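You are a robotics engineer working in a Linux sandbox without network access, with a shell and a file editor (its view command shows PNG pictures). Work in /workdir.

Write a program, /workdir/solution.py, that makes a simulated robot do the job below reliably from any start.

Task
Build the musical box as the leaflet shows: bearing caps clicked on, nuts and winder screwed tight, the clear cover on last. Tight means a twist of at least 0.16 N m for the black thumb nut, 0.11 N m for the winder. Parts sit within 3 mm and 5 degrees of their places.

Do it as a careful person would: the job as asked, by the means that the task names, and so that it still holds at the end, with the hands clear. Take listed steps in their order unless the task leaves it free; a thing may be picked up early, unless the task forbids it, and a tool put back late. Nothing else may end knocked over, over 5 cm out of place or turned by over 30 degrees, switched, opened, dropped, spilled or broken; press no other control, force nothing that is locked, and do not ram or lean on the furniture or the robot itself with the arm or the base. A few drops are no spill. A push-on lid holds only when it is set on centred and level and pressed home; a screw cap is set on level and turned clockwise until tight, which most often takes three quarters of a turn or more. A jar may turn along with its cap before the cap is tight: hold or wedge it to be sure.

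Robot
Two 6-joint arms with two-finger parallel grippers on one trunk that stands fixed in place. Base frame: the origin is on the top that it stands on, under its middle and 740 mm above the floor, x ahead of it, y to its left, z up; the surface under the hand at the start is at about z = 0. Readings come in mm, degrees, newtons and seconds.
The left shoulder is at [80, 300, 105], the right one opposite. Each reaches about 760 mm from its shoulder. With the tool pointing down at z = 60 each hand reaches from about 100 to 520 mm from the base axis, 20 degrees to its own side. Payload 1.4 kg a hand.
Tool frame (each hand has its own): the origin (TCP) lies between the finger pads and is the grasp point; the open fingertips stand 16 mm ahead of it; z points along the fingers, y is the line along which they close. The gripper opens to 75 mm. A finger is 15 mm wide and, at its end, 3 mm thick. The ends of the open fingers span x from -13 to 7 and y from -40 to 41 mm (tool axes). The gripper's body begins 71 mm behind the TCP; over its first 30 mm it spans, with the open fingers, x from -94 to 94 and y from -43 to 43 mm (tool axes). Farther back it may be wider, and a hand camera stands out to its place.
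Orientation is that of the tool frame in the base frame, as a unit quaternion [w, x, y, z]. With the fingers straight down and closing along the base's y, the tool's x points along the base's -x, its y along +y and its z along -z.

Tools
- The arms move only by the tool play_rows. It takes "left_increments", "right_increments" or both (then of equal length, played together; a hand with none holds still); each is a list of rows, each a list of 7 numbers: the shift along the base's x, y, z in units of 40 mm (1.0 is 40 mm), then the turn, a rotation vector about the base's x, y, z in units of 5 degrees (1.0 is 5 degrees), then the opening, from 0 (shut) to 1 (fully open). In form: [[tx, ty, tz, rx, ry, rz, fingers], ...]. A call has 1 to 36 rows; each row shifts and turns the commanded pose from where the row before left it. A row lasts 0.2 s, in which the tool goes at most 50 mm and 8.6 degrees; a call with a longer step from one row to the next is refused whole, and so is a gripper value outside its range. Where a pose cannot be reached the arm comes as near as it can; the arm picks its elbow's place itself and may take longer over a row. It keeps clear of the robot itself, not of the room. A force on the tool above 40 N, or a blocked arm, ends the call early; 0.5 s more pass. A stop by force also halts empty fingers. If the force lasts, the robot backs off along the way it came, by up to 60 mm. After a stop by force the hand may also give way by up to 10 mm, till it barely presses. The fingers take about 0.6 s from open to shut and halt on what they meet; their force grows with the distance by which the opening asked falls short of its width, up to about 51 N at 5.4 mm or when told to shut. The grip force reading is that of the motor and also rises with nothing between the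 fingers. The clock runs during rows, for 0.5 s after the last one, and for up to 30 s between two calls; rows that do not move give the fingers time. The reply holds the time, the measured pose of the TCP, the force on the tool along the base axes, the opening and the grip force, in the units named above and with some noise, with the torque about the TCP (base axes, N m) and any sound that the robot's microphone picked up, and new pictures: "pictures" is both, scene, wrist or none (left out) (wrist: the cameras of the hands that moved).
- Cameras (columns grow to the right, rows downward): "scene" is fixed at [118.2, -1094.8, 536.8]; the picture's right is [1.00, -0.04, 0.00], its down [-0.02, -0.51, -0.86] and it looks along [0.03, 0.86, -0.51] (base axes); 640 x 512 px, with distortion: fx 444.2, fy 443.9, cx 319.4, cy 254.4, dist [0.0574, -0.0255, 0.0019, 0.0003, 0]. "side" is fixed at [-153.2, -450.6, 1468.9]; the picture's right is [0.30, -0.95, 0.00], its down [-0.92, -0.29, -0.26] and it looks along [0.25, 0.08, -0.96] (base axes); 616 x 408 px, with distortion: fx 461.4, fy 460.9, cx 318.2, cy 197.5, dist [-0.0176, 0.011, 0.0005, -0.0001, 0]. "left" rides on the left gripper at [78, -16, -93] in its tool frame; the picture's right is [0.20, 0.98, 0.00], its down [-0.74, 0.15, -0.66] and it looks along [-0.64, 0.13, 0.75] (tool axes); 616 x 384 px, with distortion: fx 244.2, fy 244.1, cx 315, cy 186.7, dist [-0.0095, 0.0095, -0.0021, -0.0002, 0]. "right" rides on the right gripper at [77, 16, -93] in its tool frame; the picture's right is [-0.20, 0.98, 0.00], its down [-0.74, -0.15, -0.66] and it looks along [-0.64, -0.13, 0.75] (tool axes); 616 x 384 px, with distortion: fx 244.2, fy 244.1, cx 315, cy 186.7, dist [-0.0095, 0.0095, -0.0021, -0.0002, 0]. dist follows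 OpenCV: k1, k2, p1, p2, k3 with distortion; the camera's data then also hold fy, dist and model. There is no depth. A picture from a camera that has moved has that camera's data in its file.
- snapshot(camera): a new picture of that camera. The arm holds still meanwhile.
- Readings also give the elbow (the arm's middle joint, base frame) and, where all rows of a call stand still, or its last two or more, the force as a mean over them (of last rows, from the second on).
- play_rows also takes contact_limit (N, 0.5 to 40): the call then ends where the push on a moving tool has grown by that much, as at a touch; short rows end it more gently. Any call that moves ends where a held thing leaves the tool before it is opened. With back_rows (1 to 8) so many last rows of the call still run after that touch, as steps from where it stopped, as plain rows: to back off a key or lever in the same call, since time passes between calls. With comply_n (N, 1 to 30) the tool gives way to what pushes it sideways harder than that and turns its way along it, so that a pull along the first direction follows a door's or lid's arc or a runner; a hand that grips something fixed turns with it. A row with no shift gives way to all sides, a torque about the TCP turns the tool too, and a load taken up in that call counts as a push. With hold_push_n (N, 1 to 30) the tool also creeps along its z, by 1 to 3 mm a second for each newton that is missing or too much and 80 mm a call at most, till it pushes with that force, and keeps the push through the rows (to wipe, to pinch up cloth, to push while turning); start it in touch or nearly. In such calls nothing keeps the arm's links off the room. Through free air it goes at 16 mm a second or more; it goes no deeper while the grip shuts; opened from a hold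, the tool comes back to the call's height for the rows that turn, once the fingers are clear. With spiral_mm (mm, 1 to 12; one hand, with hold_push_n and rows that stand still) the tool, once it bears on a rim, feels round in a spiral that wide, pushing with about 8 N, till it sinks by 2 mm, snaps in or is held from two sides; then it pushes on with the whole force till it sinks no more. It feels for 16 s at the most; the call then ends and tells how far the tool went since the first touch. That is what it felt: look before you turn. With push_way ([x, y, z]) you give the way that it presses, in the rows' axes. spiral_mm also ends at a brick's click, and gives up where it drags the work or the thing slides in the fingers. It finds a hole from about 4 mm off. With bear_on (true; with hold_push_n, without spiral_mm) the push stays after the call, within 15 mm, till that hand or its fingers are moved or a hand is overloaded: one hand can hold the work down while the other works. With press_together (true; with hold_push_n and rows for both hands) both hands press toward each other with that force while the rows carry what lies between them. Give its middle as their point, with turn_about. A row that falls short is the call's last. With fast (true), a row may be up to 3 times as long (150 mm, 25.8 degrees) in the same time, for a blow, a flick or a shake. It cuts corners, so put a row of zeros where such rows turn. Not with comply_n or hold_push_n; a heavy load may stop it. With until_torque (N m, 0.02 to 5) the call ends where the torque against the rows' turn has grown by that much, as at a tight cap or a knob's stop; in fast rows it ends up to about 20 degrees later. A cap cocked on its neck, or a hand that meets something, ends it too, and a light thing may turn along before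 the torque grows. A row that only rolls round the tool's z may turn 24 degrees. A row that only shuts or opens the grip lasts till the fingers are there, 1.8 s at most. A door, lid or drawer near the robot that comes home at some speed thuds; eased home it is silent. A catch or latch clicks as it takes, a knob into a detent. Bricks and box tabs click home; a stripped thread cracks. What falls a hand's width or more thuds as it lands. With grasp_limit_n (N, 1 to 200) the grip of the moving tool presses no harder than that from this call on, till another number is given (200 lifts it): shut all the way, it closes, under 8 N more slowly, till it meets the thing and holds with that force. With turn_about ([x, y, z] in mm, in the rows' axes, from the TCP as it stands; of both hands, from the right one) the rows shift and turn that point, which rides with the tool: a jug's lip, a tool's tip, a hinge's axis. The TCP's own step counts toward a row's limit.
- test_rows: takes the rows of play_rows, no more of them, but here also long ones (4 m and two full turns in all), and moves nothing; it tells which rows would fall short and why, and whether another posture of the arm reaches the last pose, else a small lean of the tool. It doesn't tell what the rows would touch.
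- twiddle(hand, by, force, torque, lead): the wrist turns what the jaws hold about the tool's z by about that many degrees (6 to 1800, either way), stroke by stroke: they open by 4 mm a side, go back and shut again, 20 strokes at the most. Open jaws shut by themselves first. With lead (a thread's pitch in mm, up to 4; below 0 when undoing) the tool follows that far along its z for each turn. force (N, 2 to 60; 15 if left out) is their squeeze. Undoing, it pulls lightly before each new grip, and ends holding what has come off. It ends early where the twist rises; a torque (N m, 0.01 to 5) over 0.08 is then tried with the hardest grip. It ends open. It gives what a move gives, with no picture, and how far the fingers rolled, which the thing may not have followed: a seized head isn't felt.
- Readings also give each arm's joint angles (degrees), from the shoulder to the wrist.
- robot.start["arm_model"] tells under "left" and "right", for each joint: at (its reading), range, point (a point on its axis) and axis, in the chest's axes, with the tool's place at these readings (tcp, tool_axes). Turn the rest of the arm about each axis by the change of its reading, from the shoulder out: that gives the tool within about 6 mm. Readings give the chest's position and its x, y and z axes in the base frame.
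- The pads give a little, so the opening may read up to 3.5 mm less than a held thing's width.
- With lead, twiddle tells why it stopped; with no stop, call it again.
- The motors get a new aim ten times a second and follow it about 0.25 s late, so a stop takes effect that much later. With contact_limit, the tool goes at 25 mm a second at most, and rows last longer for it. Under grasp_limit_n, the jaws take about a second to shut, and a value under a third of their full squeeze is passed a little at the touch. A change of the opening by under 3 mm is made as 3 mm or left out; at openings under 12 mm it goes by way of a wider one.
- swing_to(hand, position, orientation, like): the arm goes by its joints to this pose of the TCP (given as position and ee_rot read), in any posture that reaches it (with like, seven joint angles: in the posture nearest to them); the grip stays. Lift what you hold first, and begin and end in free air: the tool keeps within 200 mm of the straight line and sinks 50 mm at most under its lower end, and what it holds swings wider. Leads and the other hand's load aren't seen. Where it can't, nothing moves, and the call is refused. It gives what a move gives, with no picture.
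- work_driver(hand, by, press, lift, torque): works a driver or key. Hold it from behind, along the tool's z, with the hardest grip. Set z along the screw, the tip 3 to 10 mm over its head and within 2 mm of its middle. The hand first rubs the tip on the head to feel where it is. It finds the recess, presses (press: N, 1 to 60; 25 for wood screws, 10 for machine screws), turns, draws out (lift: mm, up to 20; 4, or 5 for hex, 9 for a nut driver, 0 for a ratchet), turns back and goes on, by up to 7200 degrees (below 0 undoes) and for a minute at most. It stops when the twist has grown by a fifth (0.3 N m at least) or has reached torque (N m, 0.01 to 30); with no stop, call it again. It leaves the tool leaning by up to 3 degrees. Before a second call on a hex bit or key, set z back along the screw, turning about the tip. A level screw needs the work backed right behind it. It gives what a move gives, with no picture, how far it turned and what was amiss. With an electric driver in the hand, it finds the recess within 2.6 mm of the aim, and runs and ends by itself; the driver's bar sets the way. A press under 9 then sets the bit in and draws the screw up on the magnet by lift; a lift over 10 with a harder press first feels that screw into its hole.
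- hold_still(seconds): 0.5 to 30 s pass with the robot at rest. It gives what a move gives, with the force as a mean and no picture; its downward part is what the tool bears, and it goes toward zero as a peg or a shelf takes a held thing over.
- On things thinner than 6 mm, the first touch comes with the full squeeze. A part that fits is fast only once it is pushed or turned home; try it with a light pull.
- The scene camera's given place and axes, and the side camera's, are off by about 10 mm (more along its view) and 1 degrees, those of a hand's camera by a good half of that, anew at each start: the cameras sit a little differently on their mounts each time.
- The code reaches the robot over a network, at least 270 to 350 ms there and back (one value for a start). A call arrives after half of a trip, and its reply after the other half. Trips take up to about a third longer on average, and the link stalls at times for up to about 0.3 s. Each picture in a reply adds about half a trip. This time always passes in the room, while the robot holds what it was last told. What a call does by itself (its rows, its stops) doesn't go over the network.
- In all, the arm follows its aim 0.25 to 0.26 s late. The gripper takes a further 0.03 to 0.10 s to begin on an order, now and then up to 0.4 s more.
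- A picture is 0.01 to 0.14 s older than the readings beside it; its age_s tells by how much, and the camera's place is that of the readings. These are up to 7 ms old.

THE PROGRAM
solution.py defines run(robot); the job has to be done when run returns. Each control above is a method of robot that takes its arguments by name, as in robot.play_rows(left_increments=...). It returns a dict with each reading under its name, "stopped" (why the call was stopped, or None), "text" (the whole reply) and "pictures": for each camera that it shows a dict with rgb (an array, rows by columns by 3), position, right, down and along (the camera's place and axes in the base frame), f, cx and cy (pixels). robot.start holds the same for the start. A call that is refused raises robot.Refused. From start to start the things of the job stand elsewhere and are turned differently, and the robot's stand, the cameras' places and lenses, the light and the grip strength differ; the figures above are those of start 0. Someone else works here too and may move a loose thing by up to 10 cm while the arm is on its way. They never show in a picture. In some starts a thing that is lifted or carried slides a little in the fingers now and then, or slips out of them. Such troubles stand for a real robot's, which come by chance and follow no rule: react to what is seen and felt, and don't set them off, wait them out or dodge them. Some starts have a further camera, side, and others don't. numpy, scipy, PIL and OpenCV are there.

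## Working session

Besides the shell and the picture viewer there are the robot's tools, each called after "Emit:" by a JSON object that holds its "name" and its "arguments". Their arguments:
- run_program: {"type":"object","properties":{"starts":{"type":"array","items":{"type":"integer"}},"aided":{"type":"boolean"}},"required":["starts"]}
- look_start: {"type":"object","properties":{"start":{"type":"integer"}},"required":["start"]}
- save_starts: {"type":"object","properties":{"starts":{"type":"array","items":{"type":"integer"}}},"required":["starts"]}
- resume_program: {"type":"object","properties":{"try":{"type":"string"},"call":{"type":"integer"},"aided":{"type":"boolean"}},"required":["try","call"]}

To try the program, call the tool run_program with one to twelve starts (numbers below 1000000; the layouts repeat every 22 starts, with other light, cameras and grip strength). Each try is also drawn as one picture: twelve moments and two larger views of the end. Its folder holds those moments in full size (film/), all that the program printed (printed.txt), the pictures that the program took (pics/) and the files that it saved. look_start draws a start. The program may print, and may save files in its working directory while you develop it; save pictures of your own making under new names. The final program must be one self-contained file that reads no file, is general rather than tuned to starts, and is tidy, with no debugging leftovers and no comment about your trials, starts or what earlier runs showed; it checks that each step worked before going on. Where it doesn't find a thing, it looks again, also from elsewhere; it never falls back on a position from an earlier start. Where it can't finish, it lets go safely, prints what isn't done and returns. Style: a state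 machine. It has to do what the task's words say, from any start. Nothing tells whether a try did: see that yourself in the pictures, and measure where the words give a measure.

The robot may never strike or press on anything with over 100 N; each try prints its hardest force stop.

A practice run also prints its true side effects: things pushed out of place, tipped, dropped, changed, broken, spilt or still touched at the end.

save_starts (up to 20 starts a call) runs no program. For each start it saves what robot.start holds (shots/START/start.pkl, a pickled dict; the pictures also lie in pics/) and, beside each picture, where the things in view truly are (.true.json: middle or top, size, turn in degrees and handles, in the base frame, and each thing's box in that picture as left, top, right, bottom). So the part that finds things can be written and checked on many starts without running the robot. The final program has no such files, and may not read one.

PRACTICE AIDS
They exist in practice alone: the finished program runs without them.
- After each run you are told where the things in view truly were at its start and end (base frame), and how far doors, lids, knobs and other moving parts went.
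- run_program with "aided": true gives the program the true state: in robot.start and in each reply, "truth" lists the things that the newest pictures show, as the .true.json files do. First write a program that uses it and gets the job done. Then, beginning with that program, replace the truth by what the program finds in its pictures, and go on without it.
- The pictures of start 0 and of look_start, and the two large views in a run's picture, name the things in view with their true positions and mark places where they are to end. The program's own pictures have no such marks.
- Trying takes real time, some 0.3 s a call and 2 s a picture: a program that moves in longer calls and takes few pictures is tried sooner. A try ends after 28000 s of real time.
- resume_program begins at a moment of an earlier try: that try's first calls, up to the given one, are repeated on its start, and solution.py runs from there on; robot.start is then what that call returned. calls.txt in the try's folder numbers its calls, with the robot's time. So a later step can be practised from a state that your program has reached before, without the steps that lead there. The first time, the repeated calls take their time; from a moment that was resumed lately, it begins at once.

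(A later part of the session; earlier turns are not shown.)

```bash
cd /workdir; cat src/c_*.py src/e_*.py
```

```text
# ---------------------------------------------------------------- the gripper

FINGER = {"a": (7.2, -0.5, 13.6), "b": (7.3, 2.5, 14.7), "c": (-4.4, 0.1, 14.9), "d": (-17.2, 0.1, 0.8), "e": (-47.6, 2.2, -32.8),
          "f": (6.7, 3.3, -55.0), "g": (7.3, 7.15, -12.4), "h": (7.1, 22.85, -49.8)}
FINGER_END = np.array([FINGER[k] for k in "abcdg"] + [(-4.4, 2.4, 14.9), (-17.2, 2.6, 0.8), (7.1, 0.6, -12.4), (-28, 0.9, -11.5),
                                                      (5.5, 0, 16.7), (5.5, 2.5, 16.7), (-3, 0, 16.7), (-3, 2.4, 16.7)])
FINGER_ROOT = np.array([FINGER[k] for k in "efgh"] + [(7.1, 0.6, -12.4), (-28, 0.9, -11.5), (-28, 3, -11.5), (-50, 14, -50),
                                                      (8, 25, -62), (8, 3, -62), (-70, 3, -62), (-70, 18, -62)])
FINGER_SHAPES = {s: Shape([("", FINGER_END * (1, s, 1)), ("", FINGER_ROOT * (1, s, 1))], step=5) for s in (1, -1)}
PALM = Shape([("", np.vstack([box(-94, -60, -45, 45, -100, -47), box(-60, 17, -48, 48, -100, -61)]))], step=8)
CAMERA = Shape([("", prism([(17, -75), (17, -133), (76, -133), (101, -100), (93, -80)], -40, 40))], step=8)
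PAD, FULL_GAP, FINGER_ROOM = np.array([1.0, 0.0, 10.0]), 75.0, 7.0


def fingertips(gap):
    return np.vstack([FINGER_END * (1, s, 1) + (0, s * gap / 2, 0) for s in (1, -1)])


def gripper_blockers(gap):
    """The parts of the gripper that hide things from its camera, placed in the tool's frame."""
    return [(FINGER_SHAPES[s], shift(y=s * gap / 2)) for s in (1, -1)] + [(PALM, np.eye(4))]


class FingerLines:
    """The fingers' outlines as their camera sees them when they are wide open."""

    def __init__(self, gap):
        rows = []
        for s in (1, -1):
            for line in ("ab", "ac", "cd", "de", "bg", "gh"):
                a, b = (np.array(FINGER[k]) * (1, s, 1) + (0, s * gap / 2, 0) for k in line)
                length = np.linalg.norm(b - a)
                outward = (1, 0, 1) if line == "ab" else (0, s if line[0] in "bg" else -s, 0)
                count = max(3, int(length / 1.2))
                rows += [np.r_[a + (b - a) * (i + 0.8) / (count + 0.6), (b - a) / length, outward] for i in range(count)]
        rows = np.array(rows)
        self.points, self.tangents, self.normals = rows[:, :3], rows[:, 3:6], (rows[:, 6:], rows[:, 6:])
        self.weights, self.owner, self.colours = np.ones(len(rows)), np.zeros(len(rows), int), np.array([""])
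        self.centre, self.radius = np.zeros(3), -10.0

    def edges_from(self, eye):
        return np.arange(len(self.points)), np.ones(len(self.points), bool)


# ---------------------------------------------------------------- the kit

def pin(radius, z0, z1, place, point):
    return "", lathe([(radius, z0), (radius, z1 - 1.5 * point), (radius - point, z1)], *place)


def axle(radius, x0, x1):
    return rod(radius, x0, x1)[:, [2, 0, 1]]


PLATE_TOP, BLOCK_TOP, STUD_TOP, ARBOR_TOP, POST_TOP, SLOT = 33.9, 52.3, 73.0, 65.1, 64.0, 55.3
STUDS, POSTS = [(-36.25, 27.12), (-36.25, -37.27)], [(22.2, 61.93), (22.2, -68.09)]
ARBOR, BRAKE_PIN, WHEEL_PIN = (-24.25, 90.5), (-22.16, -92.75), (21.26, -92.8)

BASE = Shape([("walnut", slab(75, 130, 2.4, 21.6)),
              ("brass", np.vstack([slab(61.5, 117, 21.6, 29.5), slab(58.5, 114, 21.6, PLATE_TOP)])),
              ("", box(-48.4, -22.3, -55.2, 45.1, PLATE_TOP, BLOCK_TOP)),
              *[pin(2.5, BLOCK_TOP, STUD_TOP, stud, 1.2) for stud in STUDS], pin(3, PLATE_TOP, ARBOR_TOP, ARBOR, 1.2),
              ("", rod(5.1, PLATE_TOP, 35.9, *BRAKE_PIN)), pin(1.5, 35.9, 63.4, BRAKE_PIN, 0.8), pin(1.5, PLATE_TOP, 55.2, WHEEL_PIN, 0.8),
              *[("", box(x - 8.6, x + 8.6, y - 4, y + 4, PLATE_TOP, SLOT)) for x, y in POSTS],
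              *[("", prism([(x + s * u, z) for u, z in ((3.5, SLOT), (8.6, SLOT), (8.6, POST_TOP), (6.85, POST_TOP), (3.5, 60.4))], y - 4, y + 4))
                for x, y in POSTS for s in (1, -1)]])
CYLINDER = Shape([("brass", axle(13.9, -53.9, 49.4)), ("black", axle(17.1, 52.6, 58.7)), ("", axle(4.2, -60, -53.9)),
                  ("steel", axle(2.55, -69.8, -60)), ("steel", axle(2.55, 49.4, 69.8))])
CAP = Shape([("steel", slab(13.5, 5, 12.1, 17.7)), ("steel", box(9.4, 13.5, -5, 5, 0, 12.1)), ("steel", box(-13.5, -9.4, -5, 5, 0, 12.1)),
             ("steel", rod(2.85, 17.7, 21.2))], step=1)
COMB = Shape([("steel", box(-26.8, -3.4, -50, 50, 0, 6)), ("steel", box(-3.4, 27.5, -49.4, 49.4, 4.4, 5.9))],
             [(-15, y, 6, 3.0) for y in (32.1, -32.1)])
BAR = Shape([("copper", slab(8.7, 46, 0, 4))], [(0, y, 4, 3.15) for y in (32.1, -32.1)])
NUT = Shape([("black", rod(6, 0, 4.2)), ("black", rod(11.7, 4.2, 12.8))], [(0, 0, 12.8, 2.6)], step=1)
BARREL = Shape([("", rod(20.7, 0, 3)), ("blue", rod(18.25, 3, 20.7))], [(0, 0, 20.7, 3.35)])
WING = [(0, 15), (7.8, 15), (15.3, 18.9), (15.8, 25.1), (13, 28.8), (9, 28.7), (0, 25.9)]
WINDER = Shape([("steel", rod(5.8, 0, 15))] + [("steel", prism([(s * x, z) for x, z in WING], -1.5, 1.5)) for s in (1, -1)], step=1)
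BRAKE = Shape([("brass", rod(7.5, 0, 2.7)), ("brass", rod(4.5, 2.7, 24)), ("red", slab(15.8, 1.15, 11.3, 23.8))], [(0, 0, 24, 1.6)], step=1)
WHEEL = Shape([("white", rod(16.3, 0, 3.2)), ("white", rod(5.8, 3.2, 18))], [(0, 0, 18, 2.0)], step=1)
COVER = Shape([*[("wire", box(61.7 * s, 65.3 * s, -120, 120, z, z + 2)) for s in (1, -1) for z in (0, 77.5)],
               *[("wire", box(-65.3, 65.3, 116.4 * s, 120 * s, z, z + 2)) for s in (1, -1) for z in (0, 77.5)],
               *[("wire", box(62 * s, 65.3 * s, 116.7 * t, 120 * t, 0, 79.5)) for s in (1, -1) for t in (1, -1)],
               ("", rod(7.5, 79.5, 88.6)), ("white", rod(11.3, 88.6, 99))], step=3, glass=slab(65, 120, 0, 79.5))
COMB_REST = Shape([("pine", slab(50.3, 45, 0, 3)), *[("pine", box(-50.3, 50.3, 14 * s, 22 * s, 3, 14)) for s in (1, -1)]], step=3)
CYLINDER_REST = Shape([("pine", slab(50.5, 22.6, 0, 3)),
                       *[("pine", box(35.7 * s, 45 * s, 12.6 * t, 20.5 * t, 3, 12.5)) for s in (1, -1) for t in (1, -1)]], step=3)
LEAFLET, LEAFLET_WALL = (Shape([("steel", prism([(0, 0), (4, 0), (160, 263), (156, 265)], -half, half))], step=8,
                               glass=prism([(0, 0), (193, 0), (156, 265)], -half, half)) for half in (210, 520))


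def pinch(yaw, pitch, floor, x=0.0, y=0.0):
    """The tool with its pads over (x, y) and the lowest corner of its fingers at the height floor."""
    R = facing(yaw, pitch)
    return pose(R, (x - R[0] @ PAD, y - R[1] @ PAD, floor - (FINGER_END @ R[2]).min()))


class Grip:
    """A way to hold a part: the tool in the part's frame; fitting tells if the part may be set in its place like this.

    width is what the fingers close on, span what they have to pass on their way down."""

    def __init__(self, tool, width, cost=0.0, fitting=True, span=None):
        self.tool, self.width, self.cost, self.fitting, self.span = tool, width, cost, fitting, span or width

    @property
    def opening(self):
        return min(FULL_GAP, self.span + 2 * FINGER_ROOM)


class Kind:
    """A kind of part. twins are the turns that leave it looking the same, rests the ways in which it may be put on the table,
    each with the leans about its x at which it may be let go; presses are poses in which the fingertips bear on it."""

    def __init__(self, shape, twins, rests, grips, presses=()):
        self.shape, self.twins, self.rests, self.grips, self.presses = shape, np.array(twins), rests, grips, presses
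        for grip in grips:
            near = apply(inv(grip.tool), shape.probes)
            near = near[(np.abs(near[:, 0]) < 12) & (near[:, 2] < 28)]
            grip.span = max(grip.width, 2 * np.abs(near[:, 1]).max()) if shape is not COVER else grip.width


def upright_grips(width, floor, yaws, pitches, fitting, place=(0, 0), cost=0.0):
    return [Grip(pinch(yaw, pitch, floor, *place), width, cost + abs(pitch) / 15, abs(pitch) <= fitting) for yaw in yaws for pitch in pitches]


def lying_cap_grips():
    """Across the whole cap, or else along one of its legs."""
    across = [Grip(inv(CAP_LYING) @ pinch(yaw, pitch, 1.5, 0, 1), 27, abs(pitch) / 20, False) for yaw, pitch in SIDEWAYS]
    return across + [Grip(inv(CAP_LYING) @ turn(2, yaw) @ pinch(0, pitch, 1.5, -12.5 if pitch > 0 else 12.5, 1.65 * side), 17.7, 8, False)
                     for yaw, side in ((0, 1), (180, -1)) for pitch in (0, 20, 30, 40, -15, -28)]


def lying_winder_grips():
    """By the socket, which is round, so that the hand may also lean sideways."""
    return [Grip(turn(2, lean) @ inv(WINDER_LYING) @ pinch(yaw, pitch, 1.5 + abs(lean) / 4, 0, 7), 11.6,
                 abs(pitch * yaw / 90 + 15) / 15 + abs(lean) / 2, False) for yaw, pitch in SIDEWAYS for lean in (0, 14, -14)]


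ROUND, HALF = [turn(2, a) for a in range(0, 360, 15)], [turn(2, 0), turn(2, 180)]
STANDING, LEANS = [(np.eye(4), [0])], (0, 10, 20, 30, 40, -12, -25)
CAP_LYING = shift(z=5) @ turn(0, 90) @ shift(z=-10.5)
WINDER_LYING = shift(z=5.8) @ turn(0, 106) @ shift(z=-14.5)
SIDEWAYS = [(yaw, pitch) for yaw in (90, -90) for pitch in (0, 15, 28, 44, -15, -28)]
KINDS = {
    "cylinder": Kind(CYLINDER, [turn(0, a) for a in range(0, 360, 10)], [(shift(z=15.2) @ turn(1, -1.7), [0])],
                     upright_grips(28, -10, (0, 180), (0, 10, 20, -12), 20)),
    "cap": Kind(CAP, HALF, [(np.eye(4), [0, -8, 8, -16, 16]), (CAP_LYING, [0])],
                upright_grips(27, 7, (90,), (0, 15), 15, (0, 2.5)) + upright_grips(27, 5, (90,), (28, -15), 0) + lying_cap_grips(),
                upright_grips(0, 17.7, (90,), (0, 10, 20), 0)),
    "comb": Kind(COMB, [np.eye(4)], STANDING, upright_grips(54.3, 0.4, (90, -90), (0, 8, -8, 18), 8, (0.35, 0)),
                 upright_grips(0, 6, (0, 20, -20, 180), (0, 10, 20), 0, (-17, 0))),
    "bar": Kind(BAR, HALF, STANDING, upright_grips(17.4, -1.8, (90,), (0, 8, -8, 18), 8)
                + upright_grips(17.4, 0.3, (90,), (0, 8, -8), 8, cost=1), upright_grips(0, 4, (0, 20, -20), (0, 10, 20), 0)),
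    "nut": Kind(NUT, ROUND, STANDING, upright_grips(22.5, 3.5, (0,), LEANS, 12)),
    "barrel": Kind(BARREL, ROUND, STANDING, upright_grips(36, 7, (0,), LEANS, 12)),
    "winder": Kind(WINDER, HALF, STANDING, upright_grips(31.6, 13, (90,), (0, 15, -15), 15)),
    "brake": Kind(BRAKE, HALF, STANDING, upright_grips(9, 9, (0,), LEANS, 12)),
    "wheel": Kind(WHEEL, ROUND, STANDING, upright_grips(11.6, 5.5, (0,), LEANS, 12)),
    "cover": Kind(COVER, HALF, STANDING, upright_grips(22, 85, range(0, 180, 15), (0, 10, 20, 30), 30)),
}
FALLEN_WINDER = Kind(WINDER, HALF, [(WINDER_LYING, [0])], lying_winder_grips())


class Thread:
    """How a part is screwed on: the pitch, the turn after which it feels the same to the fingers, and the twist to reach."""

    def __init__(self, pitch, period, torque):
        self.pitch, self.period, self.torque = pitch, period, torque


class Step:
    """A step of the leaflet. seat is the part's place on the base; from the height entry on, the base guides it;
    drop is how far above its seat the hand may have to leave it, over the height at which it is brought there."""

    def __init__(self, name, seat, entry, drop=0.0, over=None, clicks=False, thread=None):
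        self.name, self.seat, self.entry, self.drop, self.clicks, self.thread = name, seat, entry, drop, clicks, thread
        self.over = over or entry + 15
        self.seats = [seat @ turn(2, yaw) for yaw in range(0, 180 if name == "winder" else 1, 10)]


STEPS = [Step("cylinder", flat(22.2, -2.7, 57.9, 90), 10, over=28),
         *[Step("cap", shift(*post, 51.9), 12.1, 3, clicks=True) for post in POSTS],
         Step("comb", shift(-21.5, -5.07, BLOCK_TOP), 20.7, 16),
         Step("bar", shift(-36.25, -5.07, 58.3), 14.7, 3),
         *[Step("nut", shift(*stud, 62.3), 10.7, 5.7, thread=Thread(0.8, 45, 0.24)) for stud in STUDS],
         Step("barrel", shift(*ARBOR, PLATE_TOP), 31.2),
         Step("winder", shift(*ARBOR, 55), 10.1, 5, thread=Thread(1.0, 180, 0.17)),
         Step("brake", flat(*BRAKE_PIN, 35.9, 90), 27.5),
         Step("wheel", shift(*WHEEL_PIN, PLATE_TOP), 21.3),
         Step("cover", shift(z=21.6), 12.3, over=80)]


# ---------------------------------------------------------------- what is believed: a Kalman filter over the arms' errors and the things' poses

def variance(*sigmas):
    return np.diag(np.square(np.array(sigmas, float)))


class Body:
    """A thing with its pose: in the base frame, or in the tool's frame while an arm holds it.

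    slot and scale are where the filter keeps the pose's error, and how much larger than its model the thing looks."""

    def __init__(self, name, shape, slot, scale):
        self.name, self.shape, self.slot, self.scale = name, shape, slot, scale
        self.T, self.holder, self.seat = None, None, None

    def own(self, spread):
        """A spread along the base's axes, or about the pads of the arm that holds the body, in the body's own frame."""
        turned = adjoint(inv(self.T) @ shift(*(PAD if self.holder else self.T[:3, 3])))
        return turned @ spread @ turned.T


class Belief:
    """Each arm has errors of its joints' zeros, a sag, errors of its camera's mount and of its own stand,
    and a rest that holds near one posture only."""

    JOINTS, MOUNT, LOCAL, STAND = slice(0, 9), slice(9, 15), slice(15, 21), slice(21, 27)
    ARM_SPREAD = variance(0.8, 1.0, 1.2, 2.5, 2.0, 3.0, 0.5, 0.5, 0.5, 7, 5, 7, 0.4, 0.4, 0.4,
                          0.6, 0.6, 0.6, 0.2, 0.2, 0.2, 9, 5, 5, 0.7, 0.8, 0.1)

    def __init__(self):
        self.x, self.P = np.zeros(0), np.zeros((0, 0))
        self.bodies, self.base = [], None

    def allot(self, spread):
        slot = slice(len(self.x), len(self.x) + len(spread))
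        self.x, self.P = np.pad(self.x, (0, len(spread))), np.pad(self.P, (0, len(spread)))
        self.P[slot, slot] = spread
        return slot

    def add(self, name, shape):
        self.bodies.append(Body(name, shape, self.allot(np.zeros((6, 6))), self.allot(variance(0.25 / shape.radius))))
        return self.bodies[-1]

    def put(self, body, T, spread, holder=None):
        """Forgets what was known of a body's pose."""
        body.T, body.holder, body.seat = T, holder, None
        self.P[body.slot], self.P[:, body.slot] = 0, 0
        self.loosen(body, spread)

    def loosen(self, body, spread):
        self.P[body.slot, body.slot] += body.own(spread)

    def seat(self, body, seat):
        """The body now sits on the base, at this pose in the base's frame."""
        self.put(body, self.base.T @ seat, np.zeros((6, 6)))
        body.seat = seat

    def doubt(self, arm):
        """Allows that an arm is farther off in its posture than is usual."""
        local = self.part(arm, self.LOCAL)
        self.P[local, local] += variance(3, 3, 3, 1, 1, 1)

    def part(self, arm, which):
        return slice(arm.slot.start + which.start, arm.slot.start + which.stop)

    @staticmethod
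    def joint_errors(q):
        """How each joint's error follows from the zeros and the sag in the posture q."""
        frames = links(q, 1)
        out = about(2, q[0])[:, 0]
        ahead = [(apply(frames[-1], (-30, 0, -100)) - frames[i][:3, 3]) @ out for i in (1, 2, 3)]
        return np.c_[np.eye(6), np.pad(np.diag(ahead) / 400, ((1, 2), (0, 0)))]

    def true_joints(self, arm, q):
        return q + self.joint_errors(q) @ self.x[arm.slot][self.JOINTS]

    def stand(self, arm):
        return arm.foot @ twist(self.x[arm.slot][self.STAND]) @ inv(arm.foot)

    def tool(self, arm, q):
        """Where the tool truly is when the joints read q."""
        return self.stand(arm) @ links(self.true_joints(arm, q), arm.side)[-1] @ twist(self.x[arm.slot][self.LOCAL])

    def reading_for(self, arm, T):
        """The joint readings at which the tool truly is at T."""
        true = joints_for(inv(self.stand(arm)) @ T @ inv(twist(self.x[arm.slot][self.LOCAL])), arm.side)
        q = true
        for _ in range(2):
            q = q + true - self.true_joints(arm, q)
        return q

    def rough_readings(self, arm, T):
        """The same for an array of poses, to half a degree."""
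        return joints_for(inv(self.stand(arm)) @ T, arm.side) - self.x[arm.slot][:6]

    def mount(self, arm):
        return twist(self.x[arm.slot][self.MOUNT]) @ arm.mount

    def camera(self, picture):
        return self.tool(picture.arm, picture.joints) @ self.mount(picture.arm)

    def where(self, body):
        if body.seat is not None:
            return self.base.T @ body.seat
        return body.T if body.holder is None else self.tool(body.holder, body.holder.joints) @ body.T

    def travel(self, arm, q):
        """The arm is now in the posture q: the farther it went, the less of the local error holds."""
        kept = math.exp(-np.abs((q - arm.believed_at) * (1, 1, 1, 0.7, 0.7, 0.4)).max() / 30)
        local = self.part(arm, self.LOCAL)
        self.x[local] *= kept
        self.P[local] *= kept
        self.P[:, local] *= kept
        self.P[local, local] += (1 - kept * kept) * self.ARM_SPREAD[self.LOCAL, self.LOCAL]
        arm.believed_at = q

    def drift(self, arm, q, T):
        """How the errors of an arm in the posture q move a frame T that is thought to ride with its tool."""
        H = np.zeros((6, len(self.x)))
        frames = links(self.true_joints(arm, q), arm.side)
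        axes = np.array([f[:3, a] * s for f, a, s in zip(frames, (2, 1, 1, 1, 0, 2), (arm.side, 1, 1, 1, -arm.side, -arm.side))])
        screws = np.c_[np.cross([f[:3, 3] for f in frames[:6]], axes) * math.pi / 180, axes].T
        H[:, self.part(arm, self.STAND)] = adjoint(inv(T) @ arm.foot)
        H[:, self.part(arm, self.JOINTS)] = adjoint(inv(T) @ self.stand(arm)) @ screws @ self.joint_errors(q)
        H[:, self.part(arm, self.LOCAL)] = adjoint(inv(T) @ self.tool(arm, q))
        return H

    def expect(self, picture, body):
        """A body's pose as the camera should see it, and how that depends on the state."""
        arm = picture.arm
        if body.holder is arm:
            in_tool, H = body.T, np.zeros((6, len(self.x)))
        else:
            T = self.where(body)
            in_tool, H = inv(self.tool(arm, picture.joints)) @ T, -self.drift(arm, picture.joints, T)
            if body.holder is not None:
                H += self.drift(body.holder, body.holder.joints, T)
        seen = inv(self.mount(arm)) @ in_tool
        ray = inv(seen)[:3, 3] - body.shape.centre
        H[:, self.part(arm, self.MOUNT)] = -adjoint(inv(in_tool))
        H[:, body.slot], H[:3, body.scale.start] = np.eye(6), ray
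        return seen @ shift(*ray * self.x[body.scale]), H

    def blockers(self, picture, but=None):
        """All that may hide something in the picture, placed in the camera's frame."""
        arm = picture.arm
        from_tool, from_world = inv(self.mount(arm)), inv(self.camera(picture))
        found = [(shape, from_tool @ T) for shape, T in gripper_blockers(picture.gap)]
        for body in self.bodies:
            if body is not but and body.T is not None:
                found.append((body.shape, from_tool @ body.T if body.holder is arm else from_world @ self.where(body)))
            if body.holder not in (None, arm):
                found += [(shape, from_world @ body.holder.tool @ T) for shape, T in gripper_blockers(body.holder.gap)]
        return found

    def unexplained(self, picture):
        """The pixels that show nothing known."""
        return np.max([picture.silhouette(*blocker) for blocker in self.blockers(picture)], 0) == 0

    def measure(self, picture, body, pinned=None, spread=None):
        """Fits a body to a picture near where it is expected.

        pinned tells to how many mm its line of sight is known; spread takes the place of what the filter knows."""
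        self.travel(picture.arm, picture.joints)
        T, H = self.expect(picture, body)
        spread = H @ self.P @ H.T if spread is None else body.own(spread)
        if pinned:
            across = np.linalg.svd([inv(T)[:3, 3] - body.shape.centre])[2][1:] @ adjoint(shift(*-body.shape.centre))[:3]
            spread -= spread @ across.T @ np.linalg.solve(across @ spread @ across.T + pinned ** 2 * np.eye(2), across @ spread)
        others = self.blockers(picture, body)
        fit = Fit(picture, body.shape, T, spread, others, search(picture, body.shape, T, spread, others))
        fit.H = H
        return fit

    def update(self, H, information, pull):
        PH = self.P @ H.T
        gain = PH @ np.linalg.inv(np.eye(len(H)) + information @ H @ PH)
        self.x += gain @ pull
        self.P -= gain @ information @ PH.T
        self.P = (self.P + self.P.T) / 2
        for body in self.bodies:
            if body.T is not None:
                body.T = body.T @ twist(self.x[body.slot])
            self.x[body.slot] = 0

    def learn(self, fit):
        """Takes a fit in, allowing for the models' own errors."""
        sight = inv(fit.T)[:3, 3]
        rough = variance(0.12, 0.12, 0.12, 0.08, 0.08, 0.08)
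        rough[:3, :3] += np.outer(sight, sight) * 0.003 ** 2
        soften = np.linalg.inv(np.eye(6) + fit.information @ rough)
        self.update(fit.H, soften @ fit.information, soften @ fit.pull)

    def feel(self, arm, point, height, sigma=0.35):
        """Takes in that a point of the tool, or of its load if it has one, touches something that high."""
        H = self.drift(arm, arm.joints, shift(*point))[2:3]
        if arm.load is not None:
            H[:, arm.load.slot] = adjoint(inv(shift(*point)) @ self.where(arm.load))[2]
        self.update(H, np.eye(1) / sigma ** 2, np.array([height - point[2]]) / sigma ** 2)

    def see_fingers(self, picture):
        """Finds how the camera sits on its mount from where the open fingers show."""
        lines = FingerLines(picture.gap)
        T, H = inv(self.mount(picture.arm)), np.zeros((6, len(self.x)))
        H[:, self.part(picture.arm, self.MOUNT)] = -np.eye(6)
        spread = H @ self.P @ H.T
        fits = [Fit(picture, lines, T, spread, (), search(picture, lines, T, spread * wider, ())) for wider in (1, 1.5, 2.5)]
        fit = max(fits, key=lambda f: f.support)
        fit.H = H
        if fit.support > 0.6:
            self.learn(fit)
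        return fit.support > 0.6
```

```bash
cd /workdir; cat src/g_*.py
```

```text
# ---------------------------------------------------------------- keeping clear of things

HOVER = 30.0
GRIPPER_CORNERS = np.vstack([FINGER_END, FINGER_ROOT, PALM.corners, CAMERA.corners])
SILHOUETTE = np.unique(np.c_[GRIPPER_CORNERS, np.ones(len(GRIPPER_CORNERS))], axis=0)
POLE = Shape([("", rod(56, 0, 45)), ("", rod(43, 45, 75)), ("", np.vstack([rod(22, 75, 76, 15), rod(22, 699, 700, -229)]))], step=10)
PILLAR = Shape([("", rod(54, 0, 70)), ("", slab(38, 101, 0, 20))], step=10)
NEIGHBOURS = Shape([("", box(-95, 260, 200, 520, 0, 75))], step=10)


def polar(azimuth, reach, height, pitch=4.0):
    """The posture with the tool that far from the arm's column; azimuths count towards the other arm."""
    return joints_for(pose(facing(azimuth, pitch), (*(COLUMN[:2] + reach * about(2, azimuth)[:2, 0]), height)), 1)


TUCKED, PARKED = polar(0, 210, 175), polar(-55, 200, 170)


def separation(shape, T, other, place, least=30.0):
    """About how far two placed shapes are apart, up to least; negative if they overlap."""
    if np.linalg.norm(apply(T, shape.centre) - apply(place, other.centre)) < shape.radius + other.radius + least:
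        for a, b, relative in ((shape, other, inv(place) @ T), (other, shape, inv(T) @ place)):
            points, margin = apply(relative, a.probes), max(least, 0)
            points = points[((points > b.bounds[0] - margin) & (points < b.bounds[1] + margin)).all(1)]
            if len(points):
                least = min(least, float(b.distance(points).min()))
    return least


class Bulk:
    """The room that an arm takes up with its tool at T: solids for the hand and its load, balls for the links."""

    RADII = np.array([46, 40, 34, 34, 38] + [45] * 6 + [29] * 7 + [38], float)
    WRIST, UPPER_ARM = slice(0, 5), slice(11, 19)

    def __init__(self, arm, T, gap, load=None, q=None):
        self.arm, self.T = arm, T
        self.solids = [(FINGER_SHAPES[s], T @ shift(y=s * gap / 2), 0) for s in (1, -1)] + [(PALM, T, 2), (CAMERA, T, 2)]
        if load is not None:
            self.solids.append((load.shape, T @ load.T, 0))
        frames = links(joints_for(T, arm.side) if q is None else q, arm.side)
        shoulder, elbow, bend, wrist = (frame[:3, 3] for frame in frames[1:5])
        self.centres = np.array([apply(frames[6], (-44, 0, -115)), wrist, *apply(frames[4], [(-55, 0, 0), (55, 0, 0)]), (wrist + bend) / 2,
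                                 *np.linspace(bend, elbow, 6), *np.linspace(elbow, shoulder, 9)[1:-1], apply(frames[0], (13, 0, 0))])

    def height(self):
        return min(lowest(T, shape.corners)[2] for shape, T, _ in self.solids)

    def from_shape(self, shape, place, least):
        if lowest(-place, shape.corners)[2] < least + 3 - (self.centres[:11, 2] - self.RADII[:11]).min():
            least = min(least, float((shape.distance(apply(inv(place), self.centres[:11])) - self.RADII[:11]).min()) - 3)
        for solid, T, margin in self.solids:
            least = separation(solid, T, shape, place, least + margin) - margin
        return least

    def from_balls(self, centres, radii, links_):
        least = (np.linalg.norm(self.centres[links_, None] - centres, axis=2) - self.RADII[links_, None] - radii).min()
        return min(least, *[(shape.distance(apply(inv(T), centres)) - radii).min() for shape, T, _ in self.solids])

    def clearance(self, obstacles, other=None, least=25.0):
        """The room that is left to the obstacles, to the arm's own upper part and to the other arm, up to least."""
        least = min(least, self.from_balls(self.centres[self.UPPER_ARM], self.RADII[self.UPPER_ARM], self.WRIST))
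        if other is not None:
            least = min(least, self.from_balls(other.centres, self.RADII, slice(None)) - 5)
            obstacles = obstacles + [(shape, T) for shape, T, _ in other.solids]
        for shape, place in obstacles:
            least = self.from_shape(shape, place, least)
        return least


def joint_distance(a, b):
    return np.abs((b - a) * (1, 1, 1, 0.6, 0.6, 0.3)).max()


class Room:
    """What the arms have to keep clear of, and ways around it.

    mishaps are tool poses at which something went wrong; margin is the room that open fingers must have."""

    def __init__(self, belief, arms, table):
        self.belief, self.arms, self.table, self.mishaps, self.margin = belief, arms, table, [], 1.0
        self.fixtures = [(POLE, np.eye(4))] + [(PILLAR, arm.foot) for arm in arms]

    def other(self, arm):
        return self.arms[self.arms[0] is arm]

    def obstacles(self, but=None):
        return self.fixtures + [(body.shape, self.belief.where(body)) for body in self.belief.bodies
                                if body.T is not None and body.holder is None and body is not but]

    def freedom(self, arm, tools):
        return leeway(self.belief.rough_readings(arm, tools))

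    def bulk(self, arm, q):
        return Bulk(arm, self.belief.tool(arm, q), max(arm.gap, arm.opening), arm.load, q)

    def way(self, arm, goal):
        """Postures that lead to the goal (joint readings) in free air."""
        obstacles, other = self.obstacles(), self.bulk(self.other(arm), self.other(arm).joints)

        def room_at(q):
            bulk = self.bulk(arm, q)
            return min(bulk.height() - 20, bulk.clearance(obstacles, other))

        def detours(q):
            reach = max(200.0, np.linalg.norm(arm.reading_at(q)[:2, 3] - arm.foot[:2, 3]))
            up = [q - (0, math.degrees(height / reach), 0, 0, 0, 0) for height in (40, 100)]
            tucked = np.r_[q[0], TUCKED[1:5], q[5]]
            return [[], up[:1], up[1:], [tucked], [up[0], tucked]]

        def length(corners):
            return sum(joint_distance(a, b) + 3 for a, b in zip(corners, corners[1:]))

        def ease(a, b):
            """1 if there is plenty of room all the way from a to b, below 0 if there is too little."""
            key = (*a, *b)
            if key not in legs:
                legs[key] = 1.0 if leeway(b) > 0.5 else -1.0
                for q in np.linspace(a, b, 3 + int(joint_distance(a, b) / 2.5)):
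                    if legs[key] >= 0:
                        needed, wanted = (min(most, *[room - less + rise * joint_distance(q, end) for end, room in ends])
                                          for most, less, rise in ((5, 5, 0.4), (18, 1, 1)))
                        legs[key] = min(legs[key], (room_at(q) - needed) / (wanted - needed))
            return legs[key]

        legs, ends = {}, [(q, room_at(q)) for q in (arm.joints, goal)]
        outs, backs, random = detours(arm.joints), detours(goal), np.random.default_rng(0)
        ways = sorted(([arm.joints, *out, *back[::-1], goal] for out in outs for back in backs), key=length)
        for _ in range(40):
            via = polar((arm.joints[0] + goal[0]) / 2 + random.uniform(-40, 40), random.uniform(200, 340), random.uniform(150, 260), 20)
            ways.append([arm.joints, *outs[random.integers(3)], np.r_[via[:5], random.uniform(-100, 100)], *backs[random.integers(3)], goal])
        rated = []
        for corners in ways:
            rated.append(1.0)
            for a, b in zip(corners, corners[1:]):
                rated[-1] = min(rated[-1], ease(a, b)) if rated[-1] >= 0 else rated[-1]
            if max(rated) >= (1 if len(rated) < 25 else 0.7):
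                break
        if max(rated) < 0:
            raise Setback("no free way for the arm")
        return ways[int(np.argmax(rated))][1:]

    def viewpoint(self, arm, point, distance, roll):
        """A free pose of the tool from which the camera sees a point well, with the wrist's roll near the given one; or None."""
        tools = np.array([pose(facing(yaw, pitch), point) @ shift(20, 0, -distance) for yaw in range(0, 360, 10) for pitch in (5, 15, 25, 35)])
        q = self.belief.rough_readings(arm, tools)
        costs = np.where(leeway(q) > 8, np.abs(q[:, 5] - roll) / 20 + 15 * (1 + tools[:, 2, 2]), np.inf)
        obstacles = self.obstacles()
        return next((tools[i] for i in np.argsort(costs)[:30]
                     if costs[i] < np.inf and Bulk(arm, tools[i], FULL_GAP).clearance(obstacles) > 12), None)

    def stroke(self, body, axis):
        """The arm and grip that can roll farthest round a part on an upright axis, and between which yaws."""
        obstacles, best = self.obstacles(body), (0, None)
        for grip in (grip for grip in KINDS[body.name].grips if grip.fitting):
            tools = np.array([axis @ turn(2, yaw) @ grip.tool for yaw in range(0, 360, 5)])
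            for arm in self.arms:
                free = np.minimum(self.freedom(arm, tools), self.freedom(arm, raised(tools, HOVER)) + 4) > 8
                if free.sum() - 8 * grip.cost > best[0]:
                    free = [ok and Bulk(arm, T, grip.opening).clearance(obstacles, least=3) > 2 for ok, T in zip(free, tools)] * 2
                    count, first = max((free[i:].index(False), i) for i in range(len(tools)))
                    if count - 8 * grip.cost > best[0]:
                        best = (count - 8 * grip.cost, (arm, grip, 5 * first, 5 * (first + count - 1)))
        if best[1] is None:
            raise Setback("no hand can turn it")
        return best[1]


# ---------------------------------------------------------------- routes: which hand takes a part how, and where it sets it down

LEG_COST, MIDDLE, STAND_OFF = 12.0, (190, -40), 45.0


def leaning(shape, rest, lean):
    T = turn(0, lean) @ rest
    return raised(T, -lowest(T, shape.corners)[2]) if lean else rest


class Leg:
    """One pick and put: the part, turned by twin, is taken with the grip, let go at release and comes to lie at rest."""

    def __init__(self, arm, grip, twin, last=False, release=None, rest=None):
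        self.arm, self.grip, self.twin, self.last, self.release, self.rest = arm, grip, twin, last, release, rest


class Holds:
    """What it costs each arm to hold a part at each of some poses, with each grip, in each of the part's twin turns.

    What the hand would run into is only worked out for those holds that come into question."""

    def __init__(self, room, obstacles, twins, grips, poses, hovers, gaps):
        self.room, self.obstacles, self.gaps, self.checked = room, obstacles, gaps, set()
        self.parked = [Bulk(arm, arm.reading_at(PARKED), FULL_GAP) for arm in room.arms]
        self.tools = np.array(poses)[:, None, None] @ (np.array(twins) @ np.array([grip.tool for grip in grips])[:, None])
        self.costs = np.full((2, *self.tools.shape[:3]), np.inf)
        usable = self.tools[..., 2, 2] < -0.4
        usable[usable] = (self.tools[usable][:, 2] @ SILHOUETTE.T).min(1) > -0.6
        low, high = self.tools[usable], self.tools[usable]
        high[:, 2, 3] += np.broadcast_to(np.reshape(hovers, (-1, 1, 1)), usable.shape)[usable]
        for arm, costs in zip(room.arms, self.costs):
            q = room.belief.rough_readings(arm, low)
            free, behind_pole = np.minimum(leeway(q), room.freedom(arm, high) + 2), np.maximum(0, q[:, 0] - 95)
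            costs[usable] = np.where(free > 6, 30 / np.maximum(free, 1) + 6 * (1 + low[:, 2, 2]) + behind_pole / 4, np.inf)

    def confirm(self, a, m, g, least):
        """Looks closely at the cheapest twin turns of a hold. Tells if its cost stands."""
        arm, costs = self.room.arms[a], self.costs[a, m, g]
        before = costs.min()
        while costs.min() < np.inf and (a, m, g, int(np.argmin(costs))) not in self.checked:
            s = int(np.argmin(costs))
            self.checked.add((a, m, g, s))
            T = self.tools[m, g, s]
            bulk = Bulk(arm, T, self.gaps[g])
            room = bulk.clearance(self.obstacles, self.parked[1 - a], least + 4) if bulk.height() > -0.6 else -99
            mishaps = sum(who is arm and max(np.divide(apart(T, there), (20, 14))) < 1 for who, there in self.room.mishaps)
            costs[s] += np.inf if room < least else 1.5 * (least + 4 - room) + 8 * mishaps
        return costs.min() < before + 0.3


def picks(room, body, twins, grips):
    """The free ways to pick a body up where it lies, the cheapest first."""
    take = Holds(room, room.obstacles(body), twins, grips, [body.T], HOVER, [grip.opening for grip in grips])
    take.costs += np.array([grip.cost for grip in grips])[:, None]
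    while take.costs.min() < np.inf:
        a, _, g, s = np.unravel_index(np.argmin(take.costs), take.costs.shape)
        if take.confirm(a, 0, g, room.margin) and np.argmin(take.costs[a, 0, g]) == s:
            yield Leg(room.arms[a], grips[g], twins[s])
            take.costs[a, 0, g, s] = np.inf


def skewed(body, kind):
    """Slightly turned forms of the usual grips, for a part that lies in a tight spot."""
    grips = []
    for grip, twin in itertools.product(kind.grips, kind.twins):
        T = body.T @ twin @ grip.tool
        for yaw, pitch in itertools.product((-13, 0, 13), (-7, 0, 7)) if T[2, 2] < -0.4 else ():
            turned = pose(about(2, yaw) @ T[:3, :3] @ about(1, pitch), apply(T, PAD)) @ shift(*-PAD)
            turned = raised(turned, lowest(T, FINGER_END)[2] - lowest(turned, FINGER_END)[2])
            grips.append(Grip(inv(body.T) @ turned, grip.width, grip.cost + abs(yaw) / 3, False, grip.span))
    return grips


def relays(room, body, rests):
    """Poses at which a body may be let go on free table, each with the pose in which it comes to lie."""
    table, found = room.table, []
    free = table.room(room.obstacles(body))
    spots = table.points[(free.flat > 16) & (table.points[:, 0] > 80)]
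    yaws = [0] if len(KINDS[body.name].twins) == len(ROUND) else range(0, 360, 20)
    corners = apply(rests[0][0], body.shape.corners)
    footprint = np.linspace(corners.min(0), corners.max(0), 6)
    footprint = np.array([(x, y, 0) for x in footprint[:, 0] for y in footprint[:, 1]])
    margins = np.array([table.at(free, spots[:, None] + footprint @ about(2, yaw).T).min(1) for yaw in yaws]).T
    costs = np.linalg.norm(spots[:, :2] - MIDDLE, axis=1) - 4 * np.minimum(margins.max(1), 40)
    costs[margins.max(1) < 10] = np.inf
    for _ in range(16):
        if costs.min(initial=np.inf) < np.inf:
            i = np.argmin(costs)
            costs[np.linalg.norm(spots - spots[i], axis=1) < 50] = np.inf
            found += [(flat(*spots[i, :2], 2.5, yaw) @ leaning(body.shape, rest, lean), flat(*spots[i], yaw) @ rest)
                      for rest, leans in rests for lean in leans for yaw, margin in zip(yaws, margins[i]) if margin > 10]
    return found


def way_back(room, body, origin):
    """The leg that puts a held body back where it lay, or else anywhere on the table."""
    arm = body.holder
    if room.freedom(arm, origin @ inv(body.T)) > 2 and abs(Bulk(arm, origin @ inv(body.T), arm.gap, body).height()) < 20:
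        return Leg(arm, arm.grasp, np.eye(4), False, origin, origin)
    stations = relays(room, body, KINDS[body.name].rests)
    for release, rest in stations:
        T = release @ inv(body.T)
        if room.freedom(arm, T) > 4 and Bulk(arm, T, arm.gap).height() > 0 and Bulk(arm, T, arm.gap + 10).clearance(room.obstacles()) > 3:
            return Leg(arm, arm.grasp, np.eye(4), False, release, rest)
    raise Setback("there is no place to put it down")


class Route:
    """The cheapest chain of picks and puts that takes a part to its seat, by way of free spots on the table if need be.

    A hand may fail to reach both ends, or to turn the part as far as it has to be turned."""

    def __init__(self, room, body, step):
        self.room, self.body, self.step, self.kind = room, body, step, KINDS[body.name]
        self.obstacles, self.here = room.obstacles(body), len(step.seats)
        seats = [room.belief.base.T @ seat for seat in step.seats]
        self.stations = [(raised(seat, step.drop), seat) for seat in seats] + [(body.T, body.T)]
        if self.solve(2 * LEG_COST):
            return
        self.stations += relays(room, body, self.kind.rests)
        if self.solve():
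            return
        if body.holder or not self.solve(odd=[leg.grip for leg in itertools.islice(picks(room, body, ROUND[:1], skewed(body, self.kind)), 6)]):
            raise Setback("no hand can take it there")

    def solve(self, most=1e6, odd=()):
        """Looks for legs that cost no more than most. The odd grips serve for the first pick alone."""
        here, arms, twins, count, holder = self.here, self.room.arms, self.kind.twins, len(self.stations), self.body.holder
        usual, releases, rests = len(self.kind.grips), *zip(*self.stations)
        grips = [*self.kind.grips, *odd, *([Grip(inv(self.body.T), holder.grasp.width, 0, holder.grasp.fitting)] if holder else [])]
        hovers = np.where(np.arange(count) < here, self.step.over - self.step.drop, HOVER)
        put = Holds(self.room, self.obstacles, twins, grips, releases, hovers, [grip.width + 5 for grip in grips])
        take = Holds(self.room, self.obstacles, twins, grips, rests, HOVER, [grip.opening for grip in grips])
        take.costs += np.array([grip.cost for grip in grips])[:, None] + LEG_COST
        take.costs[:, here + 1:, usual:] = np.inf
        put.costs += np.array([angle_between(a[2, :3], b[2, :3]) / 5 for a, b in self.stations])[:, None, None]
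        put.costs[:, :here, [not grip.fitting for grip in grips]] = put.costs[:, here] = np.inf
        for _ in range(600):
            takes, puts = take.costs.min(3), put.costs.min(3)
            to_go = np.where(np.arange(count) < here, 0, np.inf)
            for _ in range(4):
                holding = (puts + to_go[:, None]).min(1)
                to_go[here:] = (takes + holding[:, None]).min((0, 2))[here:]
            hold = (arms.index(holder), len(grips) - 1) if holder else None
            if (holding[hold] + LEG_COST if hold else to_go[here]) > most:
                return False
            m, sound, self.legs = here, True, []
            while m >= here and len(self.legs) < 5:
                a, g = hold or np.unravel_index(np.argmin(takes[:, m] + holding), holding.shape)
                end = int(np.argmin(puts[a, :, g] + to_go))
                sound &= (bool(hold) or take.confirm(a, m, g, self.room.margin)) & put.confirm(a, end, g, self.room.margin + (-1 if end < here else 3))
                self.legs.append(Leg(arms[a], grips[g], twins[np.argmin(take.costs[a, m, g])], end < here,
                                     *(T @ twins[np.argmin(put.costs[a, end, g])] for T in self.stations[end])))
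                m, hold = end, None
            if sound:
                return True
        return False


def meeting(room, giver, body, hold):
    """Where the giver, whose tool is at hold in the part's frame, can pass an upright grip of it to the other hand.

    Returns the part's pose and the taker's leg, or None."""
    taker, kind, random = room.other(giver), KINDS[body.name], np.random.default_rng(0)
    tools = np.tile(np.eye(4), (6000, 1, 1))
    angles = random.uniform((-20, -85, -180), (130, 0, 180), (len(tools), 3)) * (taker.side, 1, 1)
    tools[:, :3, :3] = Rotation.from_euler("ZYZ", angles, degrees=True).as_matrix() @ DOWN
    tools[:, :3, 3] = random.uniform((180, -90, 130), (340, 90, 260), (len(tools), 3))
    free = np.minimum(room.freedom(taker, tools), room.freedom(taker, tools @ shift(z=-STAND_OFF)))
    options, obstacles = [], room.obstacles(body)
    for grip in kind.grips:
        for twin in kind.twins:
            given = tools @ inv(twin @ grip.tool) @ hold
            both = np.minimum(free, np.minimum(room.freedom(giver, given), room.freedom(giver, given @ shift(z=-STAND_OFF))))
            costs = np.where(both > 12, 60 / np.maximum(both, 1) + 3 * (tools @ taker.mount)[:, 2, 2] + tools[:, 2, 3] / 80, np.inf) + grip.cost
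            options += [(costs[i], tools[i], given[i], grip, twin) for i in np.argsort(costs)[:25] if costs[i] < np.inf]
    for _, T, given, grip, twin in sorted(options, key=lambda option: option[0]):
        giving, taking = Bulk(giver, given, 18), Bulk(taker, T, grip.opening)
        if (min(giving.height(), taking.height()) > 50 and min(giving.clearance(obstacles), taking.clearance(obstacles)) > 20
                and min(taking.clearance([], giving), Bulk(taker, T, grip.width).clearance([], giving) + 2) > 2):
            return given @ inv(hold), Leg(taker, grip, twin)
    return None


def pick_to_pass(room, body):
    """The leg with which a lying winder is best picked up so that the other hand can take it over by its wings."""
    for leg in itertools.chain(picks(room, body, HALF, FALLEN_WINDER.grips), picks(room, body, HALF[:1], skewed(body, FALLEN_WINDER))):
        if meeting(room, leg.arm, body, leg.twin @ leg.grip.tool):
            return leg
    raise Setback("no hand can pick it up")
```

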